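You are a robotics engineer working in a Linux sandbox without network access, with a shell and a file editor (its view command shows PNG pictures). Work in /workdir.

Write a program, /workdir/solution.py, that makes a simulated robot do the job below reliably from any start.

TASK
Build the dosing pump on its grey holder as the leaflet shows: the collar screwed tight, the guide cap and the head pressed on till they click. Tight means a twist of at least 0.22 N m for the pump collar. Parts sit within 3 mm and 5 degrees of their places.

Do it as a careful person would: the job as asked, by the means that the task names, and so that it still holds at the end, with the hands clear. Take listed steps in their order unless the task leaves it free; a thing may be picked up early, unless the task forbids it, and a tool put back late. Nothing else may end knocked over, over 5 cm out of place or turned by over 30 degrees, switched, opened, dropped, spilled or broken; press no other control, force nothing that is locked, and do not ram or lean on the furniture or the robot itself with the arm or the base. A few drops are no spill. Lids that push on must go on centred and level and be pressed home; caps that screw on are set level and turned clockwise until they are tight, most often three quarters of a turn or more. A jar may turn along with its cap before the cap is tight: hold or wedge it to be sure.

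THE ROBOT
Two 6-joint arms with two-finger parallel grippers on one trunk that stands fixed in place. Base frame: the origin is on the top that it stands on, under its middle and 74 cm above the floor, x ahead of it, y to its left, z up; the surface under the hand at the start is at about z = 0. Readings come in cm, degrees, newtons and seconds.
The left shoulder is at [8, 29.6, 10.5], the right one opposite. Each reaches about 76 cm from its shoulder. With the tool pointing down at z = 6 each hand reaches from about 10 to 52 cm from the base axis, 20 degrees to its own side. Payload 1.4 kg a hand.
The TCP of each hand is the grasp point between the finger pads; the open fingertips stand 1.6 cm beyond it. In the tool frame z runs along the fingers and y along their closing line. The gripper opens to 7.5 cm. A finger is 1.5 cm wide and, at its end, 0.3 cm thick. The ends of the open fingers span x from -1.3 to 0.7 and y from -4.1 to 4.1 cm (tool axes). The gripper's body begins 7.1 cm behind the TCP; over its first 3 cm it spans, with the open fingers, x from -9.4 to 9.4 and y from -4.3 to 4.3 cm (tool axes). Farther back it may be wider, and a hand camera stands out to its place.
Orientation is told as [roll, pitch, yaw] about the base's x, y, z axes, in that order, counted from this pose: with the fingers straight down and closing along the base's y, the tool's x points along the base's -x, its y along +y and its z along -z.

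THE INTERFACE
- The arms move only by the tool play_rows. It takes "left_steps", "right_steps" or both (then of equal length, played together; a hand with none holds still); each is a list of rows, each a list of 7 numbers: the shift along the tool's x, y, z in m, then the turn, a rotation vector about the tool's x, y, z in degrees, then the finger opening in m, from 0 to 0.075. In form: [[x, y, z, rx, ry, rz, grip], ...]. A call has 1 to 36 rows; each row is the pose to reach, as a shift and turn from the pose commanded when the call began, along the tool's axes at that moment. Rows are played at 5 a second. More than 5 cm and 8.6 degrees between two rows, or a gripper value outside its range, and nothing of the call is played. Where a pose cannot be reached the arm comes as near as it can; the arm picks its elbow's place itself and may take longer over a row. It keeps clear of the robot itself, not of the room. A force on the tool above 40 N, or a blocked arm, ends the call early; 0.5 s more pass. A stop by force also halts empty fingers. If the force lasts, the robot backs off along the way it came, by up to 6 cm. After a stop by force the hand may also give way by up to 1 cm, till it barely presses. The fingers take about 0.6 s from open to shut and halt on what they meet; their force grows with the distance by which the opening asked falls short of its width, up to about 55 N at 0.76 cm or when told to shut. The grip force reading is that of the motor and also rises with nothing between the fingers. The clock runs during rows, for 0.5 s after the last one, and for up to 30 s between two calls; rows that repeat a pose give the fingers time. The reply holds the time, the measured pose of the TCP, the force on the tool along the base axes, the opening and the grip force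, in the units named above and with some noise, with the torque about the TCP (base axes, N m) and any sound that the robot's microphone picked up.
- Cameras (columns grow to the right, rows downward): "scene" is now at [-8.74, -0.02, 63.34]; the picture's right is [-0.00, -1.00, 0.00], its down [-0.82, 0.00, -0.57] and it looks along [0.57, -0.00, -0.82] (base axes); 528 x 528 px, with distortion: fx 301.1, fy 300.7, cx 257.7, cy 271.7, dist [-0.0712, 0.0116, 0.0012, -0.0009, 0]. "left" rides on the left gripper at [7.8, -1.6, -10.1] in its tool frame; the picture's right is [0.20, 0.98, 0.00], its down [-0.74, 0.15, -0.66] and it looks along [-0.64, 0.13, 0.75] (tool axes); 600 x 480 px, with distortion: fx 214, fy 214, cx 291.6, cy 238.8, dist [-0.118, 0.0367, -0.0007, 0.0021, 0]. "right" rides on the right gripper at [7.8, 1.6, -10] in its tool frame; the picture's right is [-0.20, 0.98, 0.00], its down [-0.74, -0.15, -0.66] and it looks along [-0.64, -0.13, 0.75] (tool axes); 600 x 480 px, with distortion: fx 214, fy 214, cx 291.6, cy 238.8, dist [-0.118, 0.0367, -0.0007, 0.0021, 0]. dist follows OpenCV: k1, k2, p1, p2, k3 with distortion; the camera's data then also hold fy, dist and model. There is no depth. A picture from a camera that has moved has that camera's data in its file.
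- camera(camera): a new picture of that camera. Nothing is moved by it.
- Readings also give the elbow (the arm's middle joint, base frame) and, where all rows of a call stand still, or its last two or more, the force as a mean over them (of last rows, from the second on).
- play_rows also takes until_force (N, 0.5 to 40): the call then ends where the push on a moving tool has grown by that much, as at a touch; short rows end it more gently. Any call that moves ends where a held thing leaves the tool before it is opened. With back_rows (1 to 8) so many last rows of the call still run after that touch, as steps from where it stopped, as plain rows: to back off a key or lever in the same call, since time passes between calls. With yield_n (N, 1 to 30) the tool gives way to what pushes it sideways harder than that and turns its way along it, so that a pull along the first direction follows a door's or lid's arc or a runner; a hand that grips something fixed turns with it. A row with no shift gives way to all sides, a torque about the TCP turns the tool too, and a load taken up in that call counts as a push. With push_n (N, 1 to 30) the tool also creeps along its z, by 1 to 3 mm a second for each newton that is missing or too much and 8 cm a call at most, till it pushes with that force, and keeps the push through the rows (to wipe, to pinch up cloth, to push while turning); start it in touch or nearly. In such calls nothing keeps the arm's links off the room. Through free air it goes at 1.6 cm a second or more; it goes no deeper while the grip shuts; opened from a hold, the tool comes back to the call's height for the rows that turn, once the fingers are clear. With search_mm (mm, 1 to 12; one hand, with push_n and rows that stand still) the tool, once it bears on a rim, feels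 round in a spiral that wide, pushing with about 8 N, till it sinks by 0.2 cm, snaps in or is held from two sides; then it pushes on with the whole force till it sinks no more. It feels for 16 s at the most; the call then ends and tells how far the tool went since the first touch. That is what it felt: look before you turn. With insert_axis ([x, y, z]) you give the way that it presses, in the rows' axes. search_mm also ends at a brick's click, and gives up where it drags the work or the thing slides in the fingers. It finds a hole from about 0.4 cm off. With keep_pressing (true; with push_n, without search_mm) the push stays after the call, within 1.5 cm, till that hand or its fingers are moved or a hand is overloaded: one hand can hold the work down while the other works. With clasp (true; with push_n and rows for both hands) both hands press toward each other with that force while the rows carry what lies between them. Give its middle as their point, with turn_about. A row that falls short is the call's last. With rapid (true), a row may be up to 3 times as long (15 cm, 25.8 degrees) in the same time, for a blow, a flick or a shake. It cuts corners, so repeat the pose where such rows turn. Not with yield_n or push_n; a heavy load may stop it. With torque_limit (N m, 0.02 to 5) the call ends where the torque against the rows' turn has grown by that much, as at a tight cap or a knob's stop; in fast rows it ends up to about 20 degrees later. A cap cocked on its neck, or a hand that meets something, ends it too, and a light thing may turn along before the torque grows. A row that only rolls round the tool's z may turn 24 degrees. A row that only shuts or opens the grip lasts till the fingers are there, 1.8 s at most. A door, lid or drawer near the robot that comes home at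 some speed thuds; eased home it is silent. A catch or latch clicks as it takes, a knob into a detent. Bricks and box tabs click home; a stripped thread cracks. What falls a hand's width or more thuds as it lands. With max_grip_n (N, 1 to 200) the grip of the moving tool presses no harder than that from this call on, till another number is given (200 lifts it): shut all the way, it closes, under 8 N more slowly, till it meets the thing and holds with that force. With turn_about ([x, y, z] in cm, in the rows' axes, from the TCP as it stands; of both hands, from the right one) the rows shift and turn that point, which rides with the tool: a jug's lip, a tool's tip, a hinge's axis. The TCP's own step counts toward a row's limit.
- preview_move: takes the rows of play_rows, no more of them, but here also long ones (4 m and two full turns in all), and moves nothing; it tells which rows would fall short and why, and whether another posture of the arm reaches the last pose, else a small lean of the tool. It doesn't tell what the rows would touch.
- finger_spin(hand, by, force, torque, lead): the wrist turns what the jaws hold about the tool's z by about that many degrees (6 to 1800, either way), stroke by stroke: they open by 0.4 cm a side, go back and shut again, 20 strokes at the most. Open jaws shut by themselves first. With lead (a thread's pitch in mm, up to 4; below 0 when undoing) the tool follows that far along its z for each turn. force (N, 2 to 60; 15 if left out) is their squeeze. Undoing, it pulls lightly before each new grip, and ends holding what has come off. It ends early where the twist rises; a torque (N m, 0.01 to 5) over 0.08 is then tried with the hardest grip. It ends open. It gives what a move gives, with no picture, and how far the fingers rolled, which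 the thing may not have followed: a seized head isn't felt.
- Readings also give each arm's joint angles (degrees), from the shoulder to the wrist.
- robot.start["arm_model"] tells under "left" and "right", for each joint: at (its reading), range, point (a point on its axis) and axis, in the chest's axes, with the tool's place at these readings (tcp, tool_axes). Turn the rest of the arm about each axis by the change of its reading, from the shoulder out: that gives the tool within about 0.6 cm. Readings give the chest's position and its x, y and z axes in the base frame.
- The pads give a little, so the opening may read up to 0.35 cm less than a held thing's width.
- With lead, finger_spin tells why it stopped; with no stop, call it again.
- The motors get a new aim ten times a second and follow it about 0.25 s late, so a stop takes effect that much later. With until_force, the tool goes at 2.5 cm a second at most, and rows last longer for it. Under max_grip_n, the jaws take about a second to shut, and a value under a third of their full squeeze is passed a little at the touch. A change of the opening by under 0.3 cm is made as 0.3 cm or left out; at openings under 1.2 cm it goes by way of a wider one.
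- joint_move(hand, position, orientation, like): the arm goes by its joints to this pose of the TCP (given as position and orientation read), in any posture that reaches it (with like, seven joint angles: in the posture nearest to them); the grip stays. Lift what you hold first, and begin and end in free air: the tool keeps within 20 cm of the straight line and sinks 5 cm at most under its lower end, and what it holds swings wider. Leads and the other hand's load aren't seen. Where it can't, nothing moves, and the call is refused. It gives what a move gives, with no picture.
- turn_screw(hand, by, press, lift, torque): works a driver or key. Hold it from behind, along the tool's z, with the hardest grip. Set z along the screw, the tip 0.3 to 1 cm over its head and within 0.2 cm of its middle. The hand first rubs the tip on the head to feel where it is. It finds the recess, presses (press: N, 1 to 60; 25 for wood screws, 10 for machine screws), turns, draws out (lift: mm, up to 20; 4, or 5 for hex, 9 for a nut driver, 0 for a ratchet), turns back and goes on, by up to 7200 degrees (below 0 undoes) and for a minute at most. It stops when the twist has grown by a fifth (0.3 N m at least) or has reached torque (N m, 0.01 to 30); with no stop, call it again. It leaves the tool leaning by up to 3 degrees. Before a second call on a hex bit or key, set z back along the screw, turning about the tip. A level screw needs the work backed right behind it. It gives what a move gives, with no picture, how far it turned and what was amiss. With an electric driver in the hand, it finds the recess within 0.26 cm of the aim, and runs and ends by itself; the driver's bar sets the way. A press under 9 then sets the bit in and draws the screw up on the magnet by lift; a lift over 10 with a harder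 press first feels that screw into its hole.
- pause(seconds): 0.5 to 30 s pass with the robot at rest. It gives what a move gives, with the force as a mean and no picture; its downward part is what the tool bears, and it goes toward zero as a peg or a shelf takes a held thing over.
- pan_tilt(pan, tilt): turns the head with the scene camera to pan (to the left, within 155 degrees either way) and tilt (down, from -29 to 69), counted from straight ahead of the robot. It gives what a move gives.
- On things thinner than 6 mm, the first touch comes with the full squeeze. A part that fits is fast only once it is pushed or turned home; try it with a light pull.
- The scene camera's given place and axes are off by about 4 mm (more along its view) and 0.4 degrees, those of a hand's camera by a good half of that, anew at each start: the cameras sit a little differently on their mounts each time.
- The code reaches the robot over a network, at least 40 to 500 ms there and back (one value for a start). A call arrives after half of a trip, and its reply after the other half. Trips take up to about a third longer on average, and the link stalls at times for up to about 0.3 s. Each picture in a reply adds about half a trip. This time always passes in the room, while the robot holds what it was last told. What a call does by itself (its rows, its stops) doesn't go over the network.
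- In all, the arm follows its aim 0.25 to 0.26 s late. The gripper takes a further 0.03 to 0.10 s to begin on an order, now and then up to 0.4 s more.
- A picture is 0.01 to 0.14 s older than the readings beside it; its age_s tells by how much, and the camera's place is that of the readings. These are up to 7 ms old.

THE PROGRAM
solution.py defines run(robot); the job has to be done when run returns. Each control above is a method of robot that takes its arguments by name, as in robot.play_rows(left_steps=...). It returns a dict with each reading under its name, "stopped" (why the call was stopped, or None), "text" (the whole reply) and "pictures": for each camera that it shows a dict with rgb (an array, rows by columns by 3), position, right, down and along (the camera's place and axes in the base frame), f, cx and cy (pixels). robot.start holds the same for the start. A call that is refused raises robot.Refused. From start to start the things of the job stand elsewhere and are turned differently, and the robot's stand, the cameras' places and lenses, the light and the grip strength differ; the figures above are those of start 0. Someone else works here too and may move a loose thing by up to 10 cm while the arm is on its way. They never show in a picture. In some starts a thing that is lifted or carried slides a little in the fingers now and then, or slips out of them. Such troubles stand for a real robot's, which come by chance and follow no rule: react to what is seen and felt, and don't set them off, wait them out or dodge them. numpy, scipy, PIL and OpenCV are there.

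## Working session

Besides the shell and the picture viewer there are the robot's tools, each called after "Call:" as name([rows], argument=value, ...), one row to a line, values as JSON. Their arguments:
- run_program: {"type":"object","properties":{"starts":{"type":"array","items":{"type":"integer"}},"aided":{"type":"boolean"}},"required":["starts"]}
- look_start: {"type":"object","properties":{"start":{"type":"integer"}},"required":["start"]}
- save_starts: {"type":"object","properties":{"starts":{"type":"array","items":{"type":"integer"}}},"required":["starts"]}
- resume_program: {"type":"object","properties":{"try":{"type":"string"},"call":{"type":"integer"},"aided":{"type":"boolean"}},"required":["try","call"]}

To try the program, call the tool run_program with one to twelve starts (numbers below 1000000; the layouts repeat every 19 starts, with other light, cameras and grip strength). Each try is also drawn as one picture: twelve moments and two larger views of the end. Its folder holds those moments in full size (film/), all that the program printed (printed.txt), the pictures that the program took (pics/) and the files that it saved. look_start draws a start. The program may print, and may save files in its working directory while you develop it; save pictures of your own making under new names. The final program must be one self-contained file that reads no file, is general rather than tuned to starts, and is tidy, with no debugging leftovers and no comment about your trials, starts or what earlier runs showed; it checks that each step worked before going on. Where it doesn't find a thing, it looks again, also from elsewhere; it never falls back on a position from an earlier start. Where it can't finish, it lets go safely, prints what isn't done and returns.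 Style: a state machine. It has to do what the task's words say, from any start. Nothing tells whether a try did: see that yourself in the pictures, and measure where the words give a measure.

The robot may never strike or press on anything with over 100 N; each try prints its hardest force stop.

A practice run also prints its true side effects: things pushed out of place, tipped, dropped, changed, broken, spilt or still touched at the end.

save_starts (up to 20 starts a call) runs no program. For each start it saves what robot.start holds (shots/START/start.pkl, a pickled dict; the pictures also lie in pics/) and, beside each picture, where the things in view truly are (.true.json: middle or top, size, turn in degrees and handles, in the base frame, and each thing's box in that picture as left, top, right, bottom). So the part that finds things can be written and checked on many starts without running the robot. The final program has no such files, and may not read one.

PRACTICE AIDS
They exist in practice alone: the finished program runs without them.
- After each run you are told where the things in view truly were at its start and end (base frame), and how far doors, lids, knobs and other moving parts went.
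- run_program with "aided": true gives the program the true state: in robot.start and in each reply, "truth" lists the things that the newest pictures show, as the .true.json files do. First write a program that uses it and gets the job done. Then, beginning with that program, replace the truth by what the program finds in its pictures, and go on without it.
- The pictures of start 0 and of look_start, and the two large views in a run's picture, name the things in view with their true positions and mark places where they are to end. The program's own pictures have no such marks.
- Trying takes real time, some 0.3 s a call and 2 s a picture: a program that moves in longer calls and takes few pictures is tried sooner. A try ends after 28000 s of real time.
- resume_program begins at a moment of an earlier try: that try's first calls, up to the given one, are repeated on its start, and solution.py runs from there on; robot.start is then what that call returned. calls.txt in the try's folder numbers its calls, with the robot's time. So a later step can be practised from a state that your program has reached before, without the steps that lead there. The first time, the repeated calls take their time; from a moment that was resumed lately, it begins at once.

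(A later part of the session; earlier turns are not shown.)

```bash
cd /workdir; ls; ls dev; cat /tmp/mem.txt | tail -5; cd dev; python rep.py 035
```

```text
dev
pics
runs
shots
solution.py
src
start0
view
__pycache__
arm.py
base.py
build.py
calls.py
e1.py
e2.py
e3.py
e4.py
ev.py
fit5.pkl
fit5b.pkl
fs.py
harness.py
lag.py
lay.py
lib.py
old_d_find.txt
peeks.py
rep.py
sheet.py
slides.py
solution_v1.py
stub.py
sub.py
t1.py
t10.py
t11.py
t12.py
t13.py
t14.py
t15.py
t16.py
t17.py
t18.py
t19.py
t2.py
t20.py
t21.py
t22.py
t23.py
t24.py
t25.py
t26.py
t27.py
t28.py
t29.py
t3.py
t30.py
t31.py
t32.py
t33.py
t34.py
t35.py
t36.py
t37.py
t38.py
t4.py
t5.py
t6.py
t7.py
t8.py
t9.py
19:00 413 0
19:00 412 0
19:01 423 0
19:01 392 0
19:01 392 0
035_start44
   0 gask 80 o0.65 6x 82/73>56/59 d0.07 z8.37 t0.4 T2/8.3 a3   r47/22|0.11 0.29 8.11 1.3 0.60 0 z 8.0, 8.4|gasket: it does not sit right|-0.41 -0.32 7.83 1.5 0.59 0 z 8.0, 8.4|gasket: it does not sit right|0.13 0.11 7.78 0.7 0.62 0 z 8.0, 8.4
 105 barr 72 o3.46 10x 75/70>82/60 d0.02 z1.76 t0.1 T1/1.8 a0   l0/22|0.02 -0.01 1.81 0.8 0.84 0 z 1.8, 10.2
 157 ball 60 o1.48 4x 31/31>41/31 d0.04 z9.73 t1.3 T8/9.6 a1   l-0/22
 189 cage 00 o2.89 5x 52/61>38/29 d0.02 z9.66 t0.1 T0/9.7 a0   l0/22
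 222 spri 60 o2.55 8x 59/64>58/47 d0.15 z8.89 t0.2 T2/8.8 a0   r-0/22
 267 pist 89 o1.29 5x 87/76>72/28 d0.08 z8.22 t0.5 T1/8.0 a0   r-0/22|0. 0.01 7.75 2.1 0.90 0 z 7.8, 15.4
 299 coll 95 o5.62 9x 82/49>71/64 d0.10 z7.67 t0.2 T0/7.7 a2  twist 0.42 free 0.07 r-45/22|-0. 0.07 7.67 0.6 0.94 0 z 7.7, 9.8|-0.05 0.04 6.9 0.6 0.90 0 z 6.9, 9.0
 404 cap 83 o4.07 8x 77/53>55/26 d0.11 z9.47 t0.4 T0/9.3 a2 -13.0  r-0/22| snap']
|0.01 0.04 9.25 0.6 0.74 0 z 9.3, 11.3
 455 head 85 o3.84 9x 56/82>57/83 d0.06 z13.92 t0.3 T0/14.0 a1 -19.0  l1/27| snap']
|-0.01 0.05 13.9 0.6 0.96 0 z 14.0, 16.9
035_start51
   0 gask 20 o0.53 5x 80/88>72/65 d0.04 z7.94 t1.0 T2/8.0 a2   l-59/22|gasket: the fingers have not got it|l-59/22|gasket: it is not where it was seen|l4/22|-0.01 -0.07 7.9 0.4 0.77 0 z 8.0, 8.4
 100 barr 81 o3.5 10x 82/76>86/59 d0.09 z1.76 t0.1 T0/1.8 a0   l-0/22|-0. -0.07 1.82 0.3 0.90 0 z 1.8, 10.2
 156 ball 53 o1.48 4x 32/31>15/31 d0.04 z10.06 t1.0 T139/9.8 a1   l106/22
 188 cage 00 o2.89 5x 76/63>55/28 d0.03 z9.43 t1.7 T1/9.5 a0   l0/22
 224 spri 55 o2.55 5x 58/56>60/50 d0.09 z8.51 t0.8 T2/8.7 a0   r-0/22
 257 pist 95 o1.29 6x 81/72>72/31 d0.04 z8.04 t0.6 T2/8.0 a0   r-1/22|0. -0. 7.76 0.9 1.00 2 z 7.8, 15.5
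 292 coll 00 o5.62 7x 91/62>80/64 d0.07 z7.67 t0.1 T0/7.7 a2  twist 0.45 free 0.08 r0/22|0.05 -0. 7.61 1.1 0.97 0 z 7.7, 9.8|0.04 0.01 6.79 0.4 0.96 0 z 6.9, 9.0
 388 cap 87 o4.1 7x 89/51>73/48 d0.01 z9.18 t0.3 T0/9.3 a2 -13.0  r0/22| snap']
|-0.01 -0.01 9.16 0.4 0.82 0 z 9.3, 11.3
 436 head 86 o3.84 8x 82/79>83/81 d0.10 z13.81 t0.1 T1/13.9 a2 -22.0  r77/22| snap']
|0.01 -0.03 13.81 1.6 0.92 0 z 14.0, 16.9
035_start55
   0 gask 83 o0.49 5x 85/89>64/58 d0.08 z7.95 t0.5 T2/8.1 a4   l3/22|-0.1 0.03 7.81 1.9 0.71 0 z 8.0, 8.4
  65 barr 45 o3.5 6x 74/82>83/76 d0.03 z1.93 t0.2 T1/2.0 a1   l0/22|0.09 -0.09 1.74 1.5 0.84 0 z 1.8, 10.2
 103 ball 60 o1.46 5x 42/31>42/31 d0.04 z10.04 t0.7 T5/10.0 a0   r0/22
 137 cage 00 o2.91 9x 77/56>65/31 d0.07 z9.65 t0.3 T2/9.7 a1   r-1/22
 188 spri 57 o2.58 6x 62/48>71/58 d0.05 z8.55 t0.3 T2/8.7 a0   r0/22
 224 pist 88 o1.29 9x 73/86>67/31 d0.03 z8.04 t0.6 T3/8.0 a1   l1/22|-0.01 0.01 7.68 1.8 0.95 0 z 7.8, 15.4
 281 coll 86 o5.57 7x 81/47>81/62 d0.11 z7.61 t0.3 T0/7.7 a3  twist 0.42 free 0.06 r-1/22|-0.07 0.09 7.6 1.0 0.95 0 z 7.7, 9.8|-0.08 0.09 6.84 1.0 0.94 0 z 6.9, 9.0
 388 cap 65 o4.1 7x 32/73>41/57 d0.05 z9.19 t0.3 T0/9.3 a2 -13.0  l0/22| snap']
|-0.06 0.05 9.15 1.1 0.70 0 z 9.3, 11.3
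 436 head 75 o3.86 8x 75/53>68/62 d0.09 z13.88 t0.6 T1/13.9 a1 -22.0  r46/22|r-61/27| snap']
|-0.09 0.14 13.84 0.9 0.81 1 z 13.9, 16.9
035_start58
   0 gask 77 o0.55 7x 61/79>69/63 d0.03 z8.01 t0.8 T2/8.0 a6   l-59/12|[41 play_rows] None ['right hand out of reach, approached as far as th|[49 play_rows] None ['left hand out of reach, approached as far as the|[62 play_rows] None ['left hand out of reach, approached as far as the|0.05 -0.14 7.97 0.1 0.73 0 z 8.0, 8.4
  75 barr 70 o3.51 10x 69/80>69/66 d0.07 z1.85 t0.3 T1/1.8 a0   l0/22|-0.05 0.1 1.88 0.8 0.91 0 z 1.8, 10.2
 129 ball 60 o1.47 6x 26/39>26/31 d0.04 z10.17 t0.5 T8/10.4 a0   l-45/22
 169 cage 89 o2.86 6x 40/66>40/46 d0.13 z8.93 t3.7 T1/9.5 a0   l0/22
 205 spri 49 o2.54 6x 68/56>61/47 d0.11 z8.80 t0.2 T2/8.7 a0   r-1/22
 242 pist 84 o1.29 5x 80/71>70/31 d0.04 z8.16 t0.6 T1/8.0 a0   l-0/22|0. 0. 7.88 0.7 0.95 0 z 7.8, 15.4
 274 coll 94 o5.58 10x 74/56>77/64 d0.01 z7.72 t0.3 T0/7.7 a3  twist 0.50 free 0.08 r0/27|0.01 0.02 7.73 0.3 0.96 0 z 7.7, 9.8|-0. 0.03 6.9 0.5 0.93 0 z 6.9, 9.0
 385 cap 86 o4.08 11x 86/57>75/40 d0.03 z9.33 t0.3 T0/9.3 a1 -10.0  r46/22| snap']
|0.01 -0.01 9.3 0.4 0.78 0 z 9.3, 11.3
 455 head 85 o3.86 8x 66/66>68/64 d0.09 z14.02 t0.3 T1/13.9 a1 -22.0  r-0/22|r-76/27| snap', 'sto|[519 joint_move] None ['stops so far: 1, the hardest at 40 N']|[520 play_rows] None ['stops so far: 1, the hardest at 40 N']|[523 play_rows] None ['stops so far: 1, the hardest at 40 N']
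 526  a0   [527 play_rows] None ['stops so far: 1, the hardest at 40 N']|[528 play_rows] None ['stops so far: 1, the hardest at 40 N']
035_start62
   0 gask 85 o0.49 8x 79/84>70/63 d0.07 z7.99 t0.6 T1/8.0 a3   l4/22|-0.04 -0.04 7.96 0.4 0.70 0 z 8.0, 8.4
  77 barr 61 o3.46 8x 85/62>89/67 d0.01 z1.86 t0.3 T1/1.8 a0   l0/22|-0.15 0.08 1.9 0.6 0.90 0 z 1.8, 10.2
 121 ball 60 o1.49 4x 47/31>34/31 d0.04 z9.79 t1.4 T10/9.6 a1   l-0/22
 154 cage 74 o2.87 5x 33/64>42/37 d0.04 z8.97 t3.0 T0/9.7 a0   l0/22
 187 spri 54 o2.51 9x 63/67>50/59 d0.13 z8.69 t0.4 T1/8.6 a0   r0/22
 235 pist 78 o1.29 7x 72/83>48/31 d0.04 z8.03 t0.6 T1/7.9 a1   r-46/22|-0.01 -0. 7.83 1.9 0.95 2 z 7.8, 15.5
 274 coll 96 o5.64 10x 82/47>80/62 d0.06 z7.70 t0.6 T0/7.7 a2  twist 0.46 free 0.07 r-0/22|-0.08 0.08 7.69 0.8 0.91 0 z 7.7, 9.8|-0.06 0.06 6.87 0.1 0.92 0 z 6.9, 9.0
 383 cap 87 o4.06 7x 90/58>76/39 d0.04 z9.28 t0.3 T0/9.3 a1 -13.0  r-0/22| snap']
|-0. -0.01 9.23 0.5 0.78 0 z 9.3, 11.3
 430 head 81 o3.86 9x 82/79>71/62 d0.02 z13.95 t0.2 T0/14.0 a1 -22.0  r-15/22|r1/22| snap']
|-0.02 0.01 13.96 0.6 0.84 0 z 14.0, 16.9
035_start63
   0 gask 84 o0.53 8x 83/82>57/63 d0.05 z8.06 t0.3 T1/8.1 a2   l18/22|0.01 -0.08 7.93 0.6 0.75 0 z 8.0, 8.4
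  73 barr 78 o3.46 10x 73/66>80/64 d0.03 z1.81 t0.3 T1/1.8 a0   l0/22|-0.05 0.09 1.89 0.2 0.88 0 z 1.8, 10.2
 135 ball 53 o1.5 8x 50/31>45/31 d0.07 z10.19 t0.4 T3/10.3 a0   l-0/22
 179 cage 78 o2.9 6x 41/57>23/32 d0.01 z9.68 t0.5 T1/9.6 a0   l0/22
 218 spri 58 o2.59 8x 70/73>47/50 d0.16 z8.93 t0.2 T2/8.8 a0   r-0/22
 267 pist 00 o1.29 5x 87/78>72/31 d0.05 z8.04 t0.5 T1/7.9 a0   r-0/22|-0. 0.01 7.83 0.7 0.95 1 z 7.8, 15.4
 299 coll 96 o5.63 10x 71/53>79/60 d0.03 z7.72 t0.2 T0/7.7 a2  twist 0.57 free 0.09 r-45/22|0.01 0.05 7.7 0.4 0.95 0 z 7.7, 9.8|0.06 0.01 6.85 1.0 0.94 0 z 6.9, 9.0
 419 cap 78 o4.09 7x 85/58>76/33 d0.05 z9.30 t0.1 T0/9.3 a1 -10.0  r-0/22| snap']
|0.05 -0.02 9.22 0.7 0.76 0 z 9.3, 11.3
 465 head 83 o3.85 7x 57/82>54/80 d0.05 z13.93 t0.3 T1/13.9 a3 -22.0  l1/27| snap']
|0.06 0. 13.89 0.7 0.93 1 z 13.9, 16.9
035_start64
   0 gask 95 o0.62 5x 80/81>70/60 d0.06 z8.06 t0.6 T1/8.1 a3   l-48/22|0.06 -0.04 7.97 0.7 0.72 0 z 8.0, 8.4
  63 barr 73 o3.48 11x 79/54>84/57 d0.03 z1.88 t0.2 T1/1.8 a1   l-0/22|[117 play_rows] None ['left hand out of reach, approached as far as th|-0.16 0.1 1.99 0.7 0.84 0 z 1.8, 10.2
 127 ball 53 o1.46 6x 56/31>53/31 d0.05 z9.84 t1.1 T2/9.8 a0   l-0/22
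 166 cage 83 o2.88 5x 53/57>27/23 d0.05 z9.56 t0.4 T2/9.4 a0   l-0/22
 199 spri 41 o2.57 6x 62/76>50/56 d0.14 z8.83 t0.2 T1/8.8 a0   r1/22
 238 pist 93 o1.3 7x 83/81>70/31 d0.05 z8.04 t0.4 T1/7.9 a0   l0/22|-0. -0.01 7.94 1.6 1.00 2 z 7.8, 15.5
 280 coll 83 o5.57 9x 67/47>71/65 d0.04 z7.72 t0.4 T0/7.7 a3  twist 0.48 free 0.06 r-46/22|-0.02 0.08 7.7 0.8 0.90 0 z 7.7, 9.8|-0.03 0.07 6.84 0.9 0.86 0 z 6.9, 9.0
 383 cap 84 o4.1 8x 79/68>61/40 d0.09 z9.16 t0.1 T0/9.3 a2 -13.0  r-0/17| snap']
|0.01 0.07 9.16 1.1 0.76 0 z 9.3, 11.3
 434 head 70 o3.84 8x 60/66>54/57 d0.05 z13.94 t0.0 T0/14.0 a1 -22.0  r-0/22|r-16/22| snap']
|0.04 -0. 13.91 0.6 0.72 0 z 14.0, 16.9
035_start65
   0 gask 88 o0.62 4x 74/74>66/70 d0.06 z8.05 t0.4 T2/8.0 a2   l-59/22|-0.04 -0.09 7.96 0.1 0.73 0 z 8.0, 8.4
  59 barr 43 o3.47 8x 80/72>80/66 d0.06 z1.83 t0.2 T1/1.8 a0   l-46/22|-0. 0.06 1.86 0.2 0.89 0 z 1.8, 10.2
 106 ball 60 o1.47 5x 44/31>38/31 d0.04 z10.04 t0.6 T7/10.0 a0   l0/22
 142 cage 90 o2.9 5x 42/66>37/44 d0.06 z9.74 t0.8 T2/9.7 a1   l0/22
 176 spri 57 o2.53 6x 69/35>64/50 d0.11 z8.70 t0.3 T0/8.7 a0   r-0/22
 212 pist 89 o1.29 6x 86/83>75/45 d0.62 z7.88 t2.5 T0/7.9 a1   l0/22|-0. -0. 7.88 1.0 0.95 1 z 7.8, 15.5
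 249 coll 96 o5.59 6x 89/68>82/69 d0.03 z7.69 t0.4 T0/7.7 a2  twist 0.53 free 0.07 r-0/22|-0.04 0.05 7.69 1.0 0.94 0 z 7.7, 9.8|-0.04 0.05 6.87 1.1 0.93 0 z 6.9, 9.0
 348 cap 82 o4.07 12x 88/56>81/38 d0.07 z9.30 t0.1 T0/9.3 a1 -13.0  r-0/22| snap']
|0.03 0.08 9.28 0.7 0.73 0 z 9.3, 11.3
 416 head 81 o3.86 7x 80/72>78/77 d0.05 z14.00 t0.2 T1/13.9 a2 -19.0  r0/22|r45/22| snap']
|0. -0.06 14.01 0.2 0.87 1 z 13.9, 16.9
```

```bash
cd /workdir; wc -l src/*
```

```text
   228 src/a_geom.py
    53 src/b_parts.py
   335 src/c_sight.py
   283 src/d_find.py
   288 src/e_arms.py
   193 src/f_bench.py
   112 src/g_plan.py
   676 src/h_job.py
  2168 total
```

```bash
cd /workdir; cat src/a_geom.py src/b_parts.py
```

```text
"""Build the dosing pump on its holder with two soft arms, guided by the cameras.

Lengths are in cm and angles in degrees unless a name says otherwise.
"""
import contextlib
import heapq
import itertools
from typing import NamedTuple

import cv2
import numpy as np
from scipy import ndimage
from scipy.optimize import least_squares
from scipy.spatial import ConvexHull, cKDTree
from scipy.spatial.transform import Rotation

# ---------------------------------------------------------------- geometry

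UP = np.array([0.0, 0.0, 1.0])
TOOL_DOWN = np.diag([-1.0, 1.0, -1.0])


def turn(vector):
    """Rotation matrix of a rotation vector in radians."""
    return cv2.Rodrigues(np.asarray(vector, float))[0]


def turn_vector(matrix):
    return Rotation.from_matrix(matrix).as_rotvec()


def about_z(degrees):
    return turn(UP * np.radians(degrees))


def unit(v):
    return v / np.maximum(np.linalg.norm(v, axis=-1, keepdims=True), 1e-12)


def wrap(degrees):
    return (degrees + 180.0) % 360.0 - 180.0


def bearing(v):
    return np.degrees(np.arctan2(v[1], v[0]))


def squared_up(matrix):
    u, _, vt = np.linalg.svd(matrix)
    return u @ vt


def tool_axes(roll, pitch, yaw):
    return Rotation.from_euler("xyz", [roll, pitch, yaw], degrees=True).as_matrix() @ TOOL_DOWN


def leaning(heading, lean):
    """Tool axes with a level closing line and the fingers raised by lean towards heading."""
    return tool_axes(0.0, -lean, heading)


class Pose:
    def __init__(self, p=(0, 0, 0), R=None):
        self.p = np.array(p, float)
        self.R = np.eye(3) if R is None else np.array(R, float)

    def __mul__(self, other):
        return Pose(self.R @ other.p + self.p, self.R @ other.R)

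    def inverse(self):
        return Pose(-self.R.T @ self.p, self.R.T)

    def to_world(self, points):
        return np.asarray(points, float) @ self.R.T + self.p

    def to_local(self, points):
        return (np.asarray(points, float) - self.p) @ self.R

    def shifted(self, shift):
        return Pose(self.p + shift, self.R)

    def stepped(self, step):
        """Shifted by step[:3] and turned about its own origin by step[3:] (world axes, radians)."""
        return Pose(self.p + step[:3], turn(step[3:]) @ self.R)

    def step_to(self, other):
        return np.r_[other.p - self.p, turn_vector(other.R @ self.R.T)]

    @property
    def tilt(self):
        return np.degrees(np.arccos(np.clip(self.R[2, 2], -1, 1)))

    @property
    def yaw(self):
        return bearing(self.R[:, 0])

    @property
    def tipping(self):
        """The shortest turn that takes the vertical onto its z axis."""
        return turn(unit(np.cross(UP, self.R[:, 2])) * np.radians(self.tilt))


# ---------------------------------------------------------------- solids

ALL_AROUND = unit(np.array([p for p in itertools.product((-1, 0, 1), repeat=3) if any(p)]))


class Lathe:
    """A solid of revolution, given by its outline as (radius, height) pairs."""

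    def __init__(self, paint, outline, frame=None):
        self.paint, self.frame = paint, frame or Pose()
        self.a = np.array(outline, float)
        self.b = np.roll(self.a, -1, axis=0)
        rise = self.b[:, 1] - self.a[:, 1]
        self.flat = np.abs(rise) < 1e-9
        self.slope = (self.b[:, 0] - self.a[:, 0]) / np.where(self.flat, 1.0, rise)
        self.base = self.a[:, 0] - self.slope * self.a[:, 1]
        self.real = self.a[:, 0] + self.b[:, 0] > 0
        self.corners = self.edges(np.array([70.0, 50.0, 9.0]), 1.2)[0]

    def cast(self, eye, rays):
        """Distance along each ray to the solid, and the face that it meets."""
        dz = rays[:, 2:3]
        flat_sq = (rays[:, :2] ** 2).sum(1, keepdims=True)
        flat_dot = (rays[:, :2] @ eye[:2])[:, None]
        eye_sq = eye[:2] @ eye[:2]
        lo, hi = np.minimum(self.a, self.b), np.maximum(self.a, self.b)
        with np.errstate(all="ignore"):
            t = (self.a[:, 1] - eye[2]) / dz
            r = np.sqrt(eye_sq + 2 * t * flat_dot + t * t * flat_sq)
            best = np.where(self.flat & (r >= lo[:, 0]) & (r <= hi[:, 0]) & (t > 0), t, np.inf)
            r_eye = self.base + self.slope * eye[2]
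            qa = flat_sq - (self.slope * dz) ** 2
            qb = flat_dot - r_eye * self.slope * dz
            root = np.sqrt(qb * qb - qa * (eye_sq - r_eye ** 2))
            for t in ((-qb - root) / qa, (-qb + root) / qa):
                z = eye[2] + t * dz
                met = self.real & ~self.flat & (z >= lo[:, 1]) & (z <= hi[:, 1]) & (t > 0)
                best = np.where(met, np.minimum(t, best), best)
        return best.min(1), best.argmin(1)

    def edges(self, eye, spacing):
        """Points and tangents of its circles and of its contour as seen from eye."""
        points, tangents = [], []
        for r, z in self.a[self.a[:, 0] > 0]:
            angle = np.linspace(0, 2 * np.pi, max(12, int(2 * np.pi * r / spacing)), endpoint=False)
            c, s = np.cos(angle), np.sin(angle)
            points.append(np.c_[r * c, r * s, 0 * c + z])
            tangents.append(np.c_[-s, c, 0 * c])
        for i in np.flatnonzero(self.real & ~self.flat):
            cosine = (self.base[i] + self.slope[i] * eye[2]) / max(np.hypot(*eye[:2]), 1e-6)
            count = int(np.linalg.norm(self.b[i] - self.a[i]) / spacing + 0.5)
            if abs(cosine) >= 1 or count == 0:
                continue
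            r, z = (self.a[i] + np.outer((np.arange(count) + 0.5) / count, self.b[i] - self.a[i])).T
            for angle in np.arctan2(eye[1], eye[0]) + np.arccos(cosine) * np.array([-1, 1]):
                c, s = np.cos(angle), np.sin(angle)
                points.append(np.c_[r * c, r * s, z])
                tangents.append(np.tile(unit(np.array([self.slope[i] * c, self.slope[i] * s, 1])), (count, 1)))
        return np.vstack(points), np.vstack(tangents)


class Hull:
    """The convex solid around some corners."""

    def __init__(self, paint, corners):
        self.paint, self.frame = paint, Pose()
        self.corners = np.array(corners, float)
        hull = ConvexHull(self.corners)
        self.planes = np.unique(np.round(hull.equations, 9), axis=0)
        self.sides = [(np.intersect1d(hull.simplices[i], hull.simplices[j]), hull.equations[[i, j]])
                      for i, around in enumerate(hull.neighbors) for j in around if i < j]

    def cast(self, eye, rays):
        facing = rays @ self.planes[:, :3].T
        with np.errstate(all="ignore"):
            t = -(self.planes[:, :3] @ eye + self.planes[:, 3]) / facing
        enter, leave = np.where(facing < 0, t, -np.inf), np.where(facing > 0, t, np.inf).min(1)
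        first = enter.max(1)
        return np.where((first < leave) & (first > 0), first, np.inf), enter.argmax(1)

    def edges(self, eye, spacing):
        points, tangents = [np.zeros((0, 3))], [np.zeros((0, 3))]
        for ends, planes in self.sides:
            if np.prod(planes @ np.r_[eye, 1.0]) < 0:
                a, b = self.corners[ends]
                count = int(np.linalg.norm(b - a) / spacing + 0.7)
                points.append(a + np.outer((np.arange(count) + 0.5) / max(count, 1), b - a))
                tangents.append(np.tile(unit(b - a), (count, 1)))
        return np.vstack(points), np.vstack(tangents)


class Ball:
    def __init__(self, paint, radius, height):
        self.paint, self.radius, self.frame = paint, radius, Pose(UP * height)
        self.corners = radius * ALL_AROUND

    def cast(self, eye, rays):
        along = -rays @ eye
        gap = self.radius ** 2 - (eye @ eye - along ** 2)
        t = along - np.sqrt(np.maximum(gap, 0))
        return np.where((gap > 0) & (t > 0), t, np.inf), np.zeros(len(rays), int)

    def edges(self, eye, spacing):
        """The upper half of its contour: the lower one mirrors the table and cannot be told from it."""
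        e = unit(eye)
        u = unit(np.cross(UP, e))
        v = np.cross(e, u)
        share = self.radius / np.linalg.norm(eye)
        angle = np.radians(np.linspace(8, 172, 14))[:, None]
        ring = u * np.cos(angle) + v * np.sin(angle)
        return self.radius * (e * share + ring * np.sqrt(1 - share ** 2)), np.cross(e, ring)


def rod(paint, start, end, radius):
    start, end = np.array(start, float), np.array(end, float)
    length = np.linalg.norm(end - start)
    axes = Rotation.align_vectors([end - start], [UP])[0].as_matrix()
    return Lathe(paint, [(0, 0), (radius, 0), (radius, length), (0, length)], Pose(start, axes))


def ring(paint, inner, outer, low, high):
    return Lathe(paint, [(inner, low), (outer, low), (outer, high), (inner, high)])


def block(paint, low, high):
    return Hull(paint, list(itertools.product(*zip(low, high))))


# ---------------------------------------------------------------- the parts

RIM = 7.9
MOUTH = 10.15
STEM = 7.58
BALL_RADIUS = 0.8

SHAPES = {
    "holder": [
        block("wood", (-4.5, -5.0, 0.0), (4.5, 5.0, 1.06)),
        Lathe("grey", [(1.9, 1.1), (2.48, 1.1), (2.48, RIM - 0.08), (2.4, RIM), (2.0, RIM), (1.9, RIM - 0.12)]),
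    ] + [rod("steel", (x, y, 1.1), (x, y, 1.16), 0.36) for x in (-3.5, 3.5) for y in (-4.0, 4.0)],
    "tray": [block("wood", (-6.2, -3.5, 0.0), (6.2, 3.5, 0.62)), rod("steel", (-3.35, 0, 0.62), (-3.35, 0, 0.8), 0.8)]
    + [rod("steel", (x, y, 0.62), (x, y, 0.68), 0.33) for x, y in ((-5.35, 2.65), (5.35, -2.65))],
    "bar": [block("wood", (1.55, -3.0, 0.62), (3.55, 3.0, 1.66))],
    "gasket": [Lathe("black", [(1.86, 0), (2.45, 0), (2.45, 0.38), (1.94, 0.38), (1.86, 0.3)])],
    "barrel": [Lathe("white", [(0, 0), (1.65, 0), (1.8, 0.2), (1.8, 6.52), (2.45, 6.52), (2.45, 6.85), (1.76, 6.85),
                               (1.76, 8.36), (1.63, 8.36), (1.58, 8.2), (1.58, 1.0), (0, 1.0)])],
    "ball": [Ball("steel", 0.76, BALL_RADIUS)],
    "cage": [Lathe("red", [(0.46, 0), (1.4, 0), (1.48, 1.8), (0.46, 1.8)])],
    "spring": [Lathe("steel", [(0, 0), (1.25, 0), (1.25, 2.95), (0, 2.95)])],
    "piston": [
        Lathe("black", [(0, 0.22), (1.5, 0.22), (1.5, 1.0), (0, 1.0)]),
        rod("white", (0, 0, 1.0), (0, 0, 1.28), 1.45),
        rod("pale", (0, 0, 1.28), (0, 0, STEM), 0.65),
        rod("hand", (0, 0, STEM), (0, 0, STEM + 0.005), 0.43),
    ],
    "collar": [Lathe("blue", [(2.6, 0), (2.84, 0), (2.84, 1.95), (2.72, 2.1), (1.87, 2.1), (1.87, 2.0), (2.6, 2.0)])],
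    "cap": [Lathe("red", [(1.8, 0), (2.1, 0), (2.1, 1.06), (2.0, 1.17), (1.09, 1.17), (1.09, 1.98), (0.74, 1.98),
                          (0.74, 1.0), (1.8, 1.0)])],
    "head": [
        Lathe("blue", [(0, 0), (1.34, 0), (1.34, 1.78), (1.98, 1.78), (1.98, 2.57), (1.72, 2.9), (0, 2.9)]),
        rod("blue", (1.8, 0, 2.2), (6.1, 0, 2.2), 0.42),
        rod("blue", (6.05, 0, 2.25), (6.6, 0, 1.25), 0.38),
    ],
}

# Cuts across a finger, in the tool frame: z, x of its far edge, x of its near edge, thickness.
FINGER = [(1.68, -0.25, 0.45, 0.16), (1.28, -0.6, 0.67, 0.26), (-1.12, -2.37, 0.68, 0.68), (-4.52, -5.1, 0.69, 2.1),
          (-6.22, -5.1, 0.68, 2.3)]


GRIPPER = block("hand", (-9.4, -4.3, -10.0), (0.7, 4.3, -6.0))


def finger_solids(opening):
    solids = []
    for side, cuts in itertools.product((-1, 1), (FINGER[:3], FINGER[2:])):
        solids.append(Hull("hand", [(x, side * (opening / 2 + y), z) for z, far, near, thickness in cuts
                                    for x in (far, near) for y in (0, thickness)]))
    return solids
```

```bash
cd /workdir; cat src/c_sight.py
```

```text
# ---------------------------------------------------------------- pictures

PAINTS = ("wood", "grey", "black", "white", "pale", "steel", "red", "blue", "hand")
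NOTHING = -1
SWELL = {"spring": 2.0}


def ramp(x, low, high):
    return np.clip((x - low) / (high - low), 0.0, 1.0)


def blur(image, pixels):
    return cv2.GaussianBlur(np.asarray(image, np.float32), (0, 0), pixels)


def ripple_of(colour):
    light = colour.mean(-1)
    return blur(np.abs(light - blur(light, 1.5)), 1.2)


def sample(image, uv):
    uv = np.asarray(uv, np.float32)
    flat = uv.reshape(-1, 2)
    width = 1024
    padded = np.resize(flat, (-(-len(flat) // width) * width, 2)).reshape(-1, width, 2)
    got = cv2.remap(image, padded, None, cv2.INTER_LINEAR, borderMode=cv2.BORDER_REPLICATE)
    return got.reshape((-1,) + image.shape[2:])[:len(flat)].reshape(uv.shape[:-1] + image.shape[2:])


def paint_match(paint, colour):
    """How well colours (1, 1, 1 is the table's) fit a paint, from 0 to 1."""
    r, g, b = colour[..., 0], colour[..., 1], colour[..., 2]
    light = (r + g + b) / 3
    warm, rosy = (r - b) / (light + 0.05), (r - g) / (light + 0.05)
    if paint == "red":
        return ramp(rosy, 0.6, 1.1) * ramp((g - b) / (light + 0.05), 0.3, 0.15)
    if paint == "blue":
        return ramp(-warm, 0.35, 0.7)
    if paint == "wood":
        return ramp(warm, 0.25, 0.55) * ramp((g - b) / (light + 0.05), 0.06, 0.16)
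    plain = ramp(np.abs(warm), 0.5, 0.25)
    if paint == "black":
        return ramp(light, 0.6, 0.35) * ramp(np.abs(r - b), 0.25, 0.12)
    if paint in ("grey", "hand"):
        return plain * ramp(light, 1.35, 1.1)
    if paint == "white":
        return plain * ramp(light, 0.5, 0.8)
    return ramp(np.ptp(colour, axis=-1) / (light + 0.05), 0.9, 0.45)


class View:
    """One picture with its lens, its colours scaled by the table's, and its camera's pose."""

    def __init__(self, picture, table_points):
        self.f = np.array([picture["f"], picture.get("fy", picture["f"])])
        self.centre = np.array([picture["cx"], picture["cy"]])
        self.dist = np.array(picture.get("dist", np.zeros(5)), float)
        axes = np.column_stack([picture["right"], picture["down"], picture["along"]])
        self.stated = self.pose = Pose(picture["position"], squared_up(axes))
        rgb = cv2.GaussianBlur(np.asarray(picture["rgb"], np.float32), (0, 0), 0.6)
        self.size = np.array(rgb.shape[1::-1])
        self.hidden = np.zeros(rgb.shape[:2], np.float32)
        self.colour = rgb / self._table_colour(rgb, table_points)
        self.ripple = ripple_of(self.colour)

    def _table_colour(self, rgb, table_points):
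        uv = self.project(table_points)
        seen = sample(rgb, uv[self.shows(uv)]) if self.shows(uv).sum() > 30 else rgb[::8, ::8].reshape(-1, 3)
        light = seen.mean(1)
        plain = seen[(np.ptp(seen, axis=1) < 0.25 * light) & (light > 0.6 * np.percentile(light, 75))]
        return np.median(plain if len(plain) else seen, axis=0).astype(np.float32)

    def project(self, points):
        c = self.pose.to_local(points)
        x, y = np.moveaxis(c[..., :2] / np.maximum(c[..., 2:], 1e-3), -1, 0)
        r2 = np.minimum(x * x + y * y, 9.0)
        k1, k2, p1, p2, k3 = self.dist
        gain = 1 + r2 * (k1 + r2 * (k2 + r2 * k3))
        u = x * gain + 2 * p1 * x * y + p2 * (r2 + 2 * x * x)
        v = y * gain + p1 * (r2 + 2 * y * y) + 2 * p2 * x * y
        return np.where(c[..., 2:] > 0.5, np.stack([u, v], -1) * self.f + self.centre, -1e4)

    def rays(self, uv):
        lens = np.array([[self.f[0], 0, self.centre[0]], [0, self.f[1], self.centre[1]], [0, 0, 1]])
        xy = cv2.undistortPointsIter(np.asarray(uv, float).reshape(-1, 1, 2), lens, self.dist, None, None,
                                     (cv2.TERM_CRITERIA_COUNT, 20, 0)).reshape(-1, 2)
        return unit(np.c_[xy, np.ones(len(xy))]) @ self.pose.R.T

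    def hide(self, body):
        self.hidden[silhouette(self, body.clouds, 2)] = 1

    def shows(self, uv, margin=3):
        inside = ((uv >= margin) & (uv < self.size - 1 - margin)).all(-1)
        return inside & (sample(self.hidden, uv) < 0.5)


class Body:
    traced = True

    def __init__(self, name, pose, solids=None):
        self.name, self.pose, self.solids = name, pose, solids or SHAPES[name]

    @property
    def clouds(self):
        return [self.pose.to_world(surface_points([solid])) for solid in self.solids]


class Fingers(Body):
    """The fingers that ride with a hand camera; they only hide things."""

    name, traced = "fingers", False

    def __init__(self, view, mount, opening):
        self.view, self.offset, self.solids = view, mount.inverse(), finger_solids(opening) + [GRIPPER]

    @property
    def pose(self):
        return self.view.pose * self.offset


def cast(bodies, eye, rays):
    """For each ray the distance, body index, paint index and face of what it meets first."""
    far = np.full(len(rays), np.inf)
    who, paint, face = (np.full(len(rays), NOTHING) for _ in range(3))
    for i, body in enumerate(bodies):
        for j, solid in enumerate(body.solids):
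            frame = body.pose * solid.frame
            t, side = solid.cast(frame.to_local(eye), rays @ frame.R)
            nearer = t < far
            far[nearer], who[nearer], paint[nearer] = t[nearer], i, PAINTS.index(solid.paint)
            face[nearer] = 100 * j + side[nearer]
    return far, who, paint, face


class Outline:
    """The visible contour points of bodies in a view, with the paints on their two sides."""

    def __init__(self, view, bodies, spacing=3.0):
        eye = view.pose.p
        points, tangents, owner, solid_of = [], [], [], []
        for i, body in enumerate(bodies):
            for j, solid in enumerate(body.solids if body.traced else ()):
                frame = body.pose * solid.frame
                step = spacing * np.linalg.norm(frame.p - eye) / view.f[0]
                p, t = solid.edges(frame.to_local(eye), step)
                points.append(frame.to_world(p))
                tangents.append(t @ frame.R.T)
                owner.append(np.full(len(p), i))
                solid_of.append(np.full(len(p), j))
        self.points, self.owner, self.solid = np.vstack(points), np.concatenate(owner), np.concatenate(solid_of)
        tangents = np.vstack(tangents)
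        self.uv = view.project(self.points)
        along = unit(view.project(self.points + 0.01 * tangents) - self.uv)
        self.normal = np.c_[along[:, 1], -along[:, 0]]
        self.across = unit(np.cross(tangents, self.points - eye))
        flip = ((view.project(self.points + 0.01 * self.across) - self.uv) * self.normal).sum(1) < 0
        self.across[flip] *= -1
        self.keep(view.shows(self.uv))
        self._sort_sides(view, bodies)

    def keep(self, mask):
        for name, value in vars(self).items():
            setattr(self, name, value[mask])

    def of(self, owner):
        self.keep(self.owner == owner)
        return self

    def _sort_sides(self, view, bodies):
        """Drop hidden points and mere creases; turn the normals to point away from the owner."""
        eye = view.pose.p
        reach = np.linalg.norm(self.points - eye, axis=1)

        def beside(pixels):
            return cast(bodies, eye, unit(self.points - eye + self.across * (pixels * reach / view.f[0])[:, None]))

        a, b = beside(-0.01), beside(0.01)
        gap_a, gap_b = np.minimum(a[0] - reach, 99), np.minimum(b[0] - reach, 99)
        own_a = (a[1] == self.owner) & (np.abs(gap_a) < 0.35)
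        own_b = (b[1] == self.owner) & (np.abs(gap_b) < 0.35)
        swap = own_b & ~(own_a & (a[3] // 100 == self.solid))
        self.normal[swap] *= -1
        self.across[swap] *= -1
        self.inner, self.outer = np.where(swap, b[2], a[2]), np.where(swap, a[2], b[2])
        solid_inside = np.where(swap, b[3], a[3]) // 100
        gap_outside = np.where(swap, gap_a, gap_b)
        contour = (gap_outside > 0.6) | ((self.inner != self.outer) & (gap_outside > -0.35))
        clear = (beside(-1.5)[2] == self.inner) & (beside(1.5)[2] == self.outer)
        self.keep((own_a | own_b) & (solid_inside == self.solid) & contour & clear & (self.inner != PAINTS.index("pale")))

    def plausibility(self, inside, outside):
        """How well colours on the two sides of candidate edges (points by candidates) fit the paints."""
        score = np.ones(inside.shape[:2], np.float32)
        brighter = inside.mean(-1) - outside.mean(-1)
        for inner, outer in set(zip(self.inner, self.outer)):
            rows = (self.inner == inner) & (self.outer == outer)
            paint, behind = PAINTS[inner], PAINTS[outer] if outer != NOTHING else None
            s = paint_match(paint, inside[rows])
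            if behind is not None:
                s = s * paint_match(behind, outside[rows])
            if paint == behind:
                s = s * 0.6 * ramp(brighter[rows], 0.0, 0.05)
            elif paint in ("wood", "red", "blue"):
                s = s * (1 - paint_match(paint, outside[rows]))
            elif paint in ("black", "hand"):
                s = s * ramp(-brighter[rows], 0.0, 0.1)
            elif paint == "grey" and behind is None:
                s = s * 0.6 * ramp(-brighter[rows], 0.0, 0.1)
            elif paint == "white":
                s = s * (0.25 + 0.75 * ramp(brighter[rows], 0.0, 0.05))
            score[rows] = s
        return score

    def measure(self, view, span):
        """Offset along each normal to the likeliest edge within span pixels, and its weight."""
        offsets = np.arange(-span - 2.5, span + 2.6, 0.5)
        line = self.uv[:, None] + offsets[:, None] * self.normal[:, None]
        side = self.normal[:, None, ::-1] * [1, -1]
        colour = sum(sample(view.colour, line + k * side) for k in (-1, 0, 1)) / 3
        slope = np.linalg.norm(colour[:, 5:-3] - colour[:, 3:-5], axis=-1)
        left, mid, right = slope[:, :-2], slope[:, 1:-1], slope[:, 2:]
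        places = offsets[5:-5]
        score = self.plausibility(colour[:, 1:-9], colour[:, 9:-1]) * mid / (mid + 0.08)
        score *= (mid >= left) & (mid > right) & (mid > 0.025)
        clear = sample(view.hidden, line[:, 5:-5]) < 0.5
        sharp = ramp(mid, 0.05, 0.13) * clear * (score > 0)
        outermost = np.cumprod(1 - 0.8 * np.c_[sharp[:, 1:], 0 * sharp[:, 0]][:, ::-1], axis=1)[:, ::-1]
        score *= np.where(self.inner[:, None] == PAINTS.index("steel"), sharp * outermost, clear)
        best = (score * np.exp(-0.5 * (places / (span + 0.5)) ** 2)).argmax(1)
        rows = np.arange(len(best))
        l, m, r = left[rows, best], mid[rows, best], right[rows, best]
        return places[best] + 0.25 * (l - r) / np.minimum(l - 2 * m + r, -1e-6), score[rows, best]

    def roughening(self, view, uv):
        """How much rougher the picture is inside than outside of places on a steel outline (points by places)."""
        inside, outside = (sample(view.ripple, uv + pixels * self.normal[:, None]) for pixels in (-2.5, 4))
        return (inside - outside) / (inside + outside + 0.006) * (self.inner[:, None] == PAINTS.index("steel"))

    def best_shift(self, view, span):
        """The shift in the picture, up to span pixels, at which the whole outline fits best."""
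        best = np.zeros(2)
        for reach, step in ((span, 2.0), (2.0, 1.0)) if len(self.uv) else ():
            ticks = np.arange(-reach, reach + 0.1, step)
            shifts = best + np.array(list(itertools.product(ticks, ticks)))
            uv = self.uv[:, None] + shifts
            inside = sample(view.colour, uv - 2 * self.normal[:, None])
            outside = sample(view.colour, uv + 2 * self.normal[:, None])
            contrast = np.linalg.norm(inside - outside, axis=-1)
            score = (self.plausibility(inside, outside) * contrast / (contrast + 0.2) + 2 * self.roughening(view, uv)).mean(0)
            best = shifts[(score * (1 - 0.1 * (shifts ** 2).sum(1) / span ** 2)).argmax()]
        return best


class Prior:
    """A belief about a pose, alone or relative to another item's, with its spread in given axes.

    The spread of the shift is that of the pivot, a point in the item's own frame.
    """

    def __init__(self, item, pose, shift, twist, axes=None, parent=None, pivot=(0, 0, 0)):
        self.item, self.pose, self.parent, self.pivot = item, pose, parent, Pose(pivot)
        self.axes = np.eye(3) if axes is None else axes
        self.weights = 1 / np.r_[np.broadcast_to(shift, 3), np.radians(np.broadcast_to(twist, 3))]

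    def rows(self, slot):
        base = self.parent.pose if self.parent else Pose()
        weigh = self.weights[:, None] * np.kron(np.eye(2), (base.R @ self.axes).T)
        jacobian, now = np.zeros((6, 6 * len(slot))), self.item.pose * self.pivot
        for item, sign in ((self.item, 1), (self.parent, -1)):
            if item in slot:
                carry = np.eye(6)
                carry[:3, 3:] = np.cross(np.eye(3), now.p - item.pose.p).T
                jacobian[:, slot[item]] = sign * weigh @ carry
        return jacobian, weigh @ now.step_to(base * self.pose * self.pivot)


def without_swell(rows, root, pixels):
    """Weighted equations of an outline that, as a whole, may look some pixels too wide or too narrow."""
    total = root @ root + 1e-9
    rows = (rows - (1 - 1 / np.sqrt(1 + pixels ** 2 * total)) * (root ** 2 @ rows) / total) * root[:, None]
    return rows[:, :-1], rows[:, -1]


def fit(views, bodies, priors, spans=(6, 4, 2.5, 2), shifts=None):
    """Move the views and bodies that have priors until the outlines lie on the pictures' edges.

    shifts gives first guesses, as pixels for (view, body). Returns for each (view, body) the
    share of its outline that was found and how many points that outline has.
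    """
    items = list(dict.fromkeys(prior.item for prior in priors))
    slot = {item: slice(6 * i, 6 * i + 6) for i, item in enumerate(items)}
    support = dict.fromkeys(itertools.product(views, bodies), (0.0, 0))
    for span in ((0,) if shifts else ()) + tuple(spans):
        marks = []
        for view in views:
            o = Outline(view, bodies)
            if not len(o.uv):
                continue
            if span:
                offset, weight = o.measure(view, span)
            else:
                guess = np.array([shifts.get((view, bodies[i]), (np.nan, np.nan)) for i in o.owner])
                offset, weight = np.nan_to_num((guess * o.normal).sum(1)), np.isfinite(guess[:, 0]) * 0.2
            local = np.zeros_like(o.points)
            for i, body in enumerate(bodies):
                local[o.owner == i] = body.pose.to_local(o.points[o.owner == i])
            marks.append((view, o, local, o.uv + offset[:, None] * o.normal, weight))
        for _ in range(4):
            blocks = [prior.rows(slot) for prior in priors]
            for view, o, local, goal, weight in marks:
                for i, body in enumerate(bodies):
                    mine = o.owner == i
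                    if not mine.any():
                        support[view, body] = (0.0, 0)
                        continue
                    points = body.pose.to_world(local[mine])
                    uv = view.project(points)
                    miss = ((goal[mine] - uv) * o.normal[mine]).sum(1)
                    moved = view.project(points[:, None] + 1e-3 * np.eye(3)) - uv[:, None]
                    pull = (moved * o.normal[mine, None]).sum(-1) * 1e3
                    jacobian = np.zeros((len(points), 6 * len(items)))
                    for item, sign in ((body, 1), (view, -1)):
                        if item in slot:
                            jacobian[:, slot[item]] = sign * np.c_[pull, np.cross(points - item.pose.p, pull)]
                    scale = 0.3 * span if span else 50.0
                    root = np.sqrt(weight[mine] / (1 + (miss / scale) ** 2)) / 0.8
                    blocks.append(without_swell(np.c_[jacobian, miss], root, SWELL.get(body.name, 0.3)))
                    support[view, body] = (np.mean((np.abs(miss) < 1.0) & (weight[mine] > 0.12)), int(mine.sum()))
            jacobian, miss = np.vstack([b[0] for b in blocks]), np.concatenate([b[1] for b in blocks])
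            step = np.linalg.solve(jacobian.T @ jacobian, jacobian.T @ miss)
            for item in items:
                item.pose = item.pose.stepped(step[slot[item]])
    return support
```

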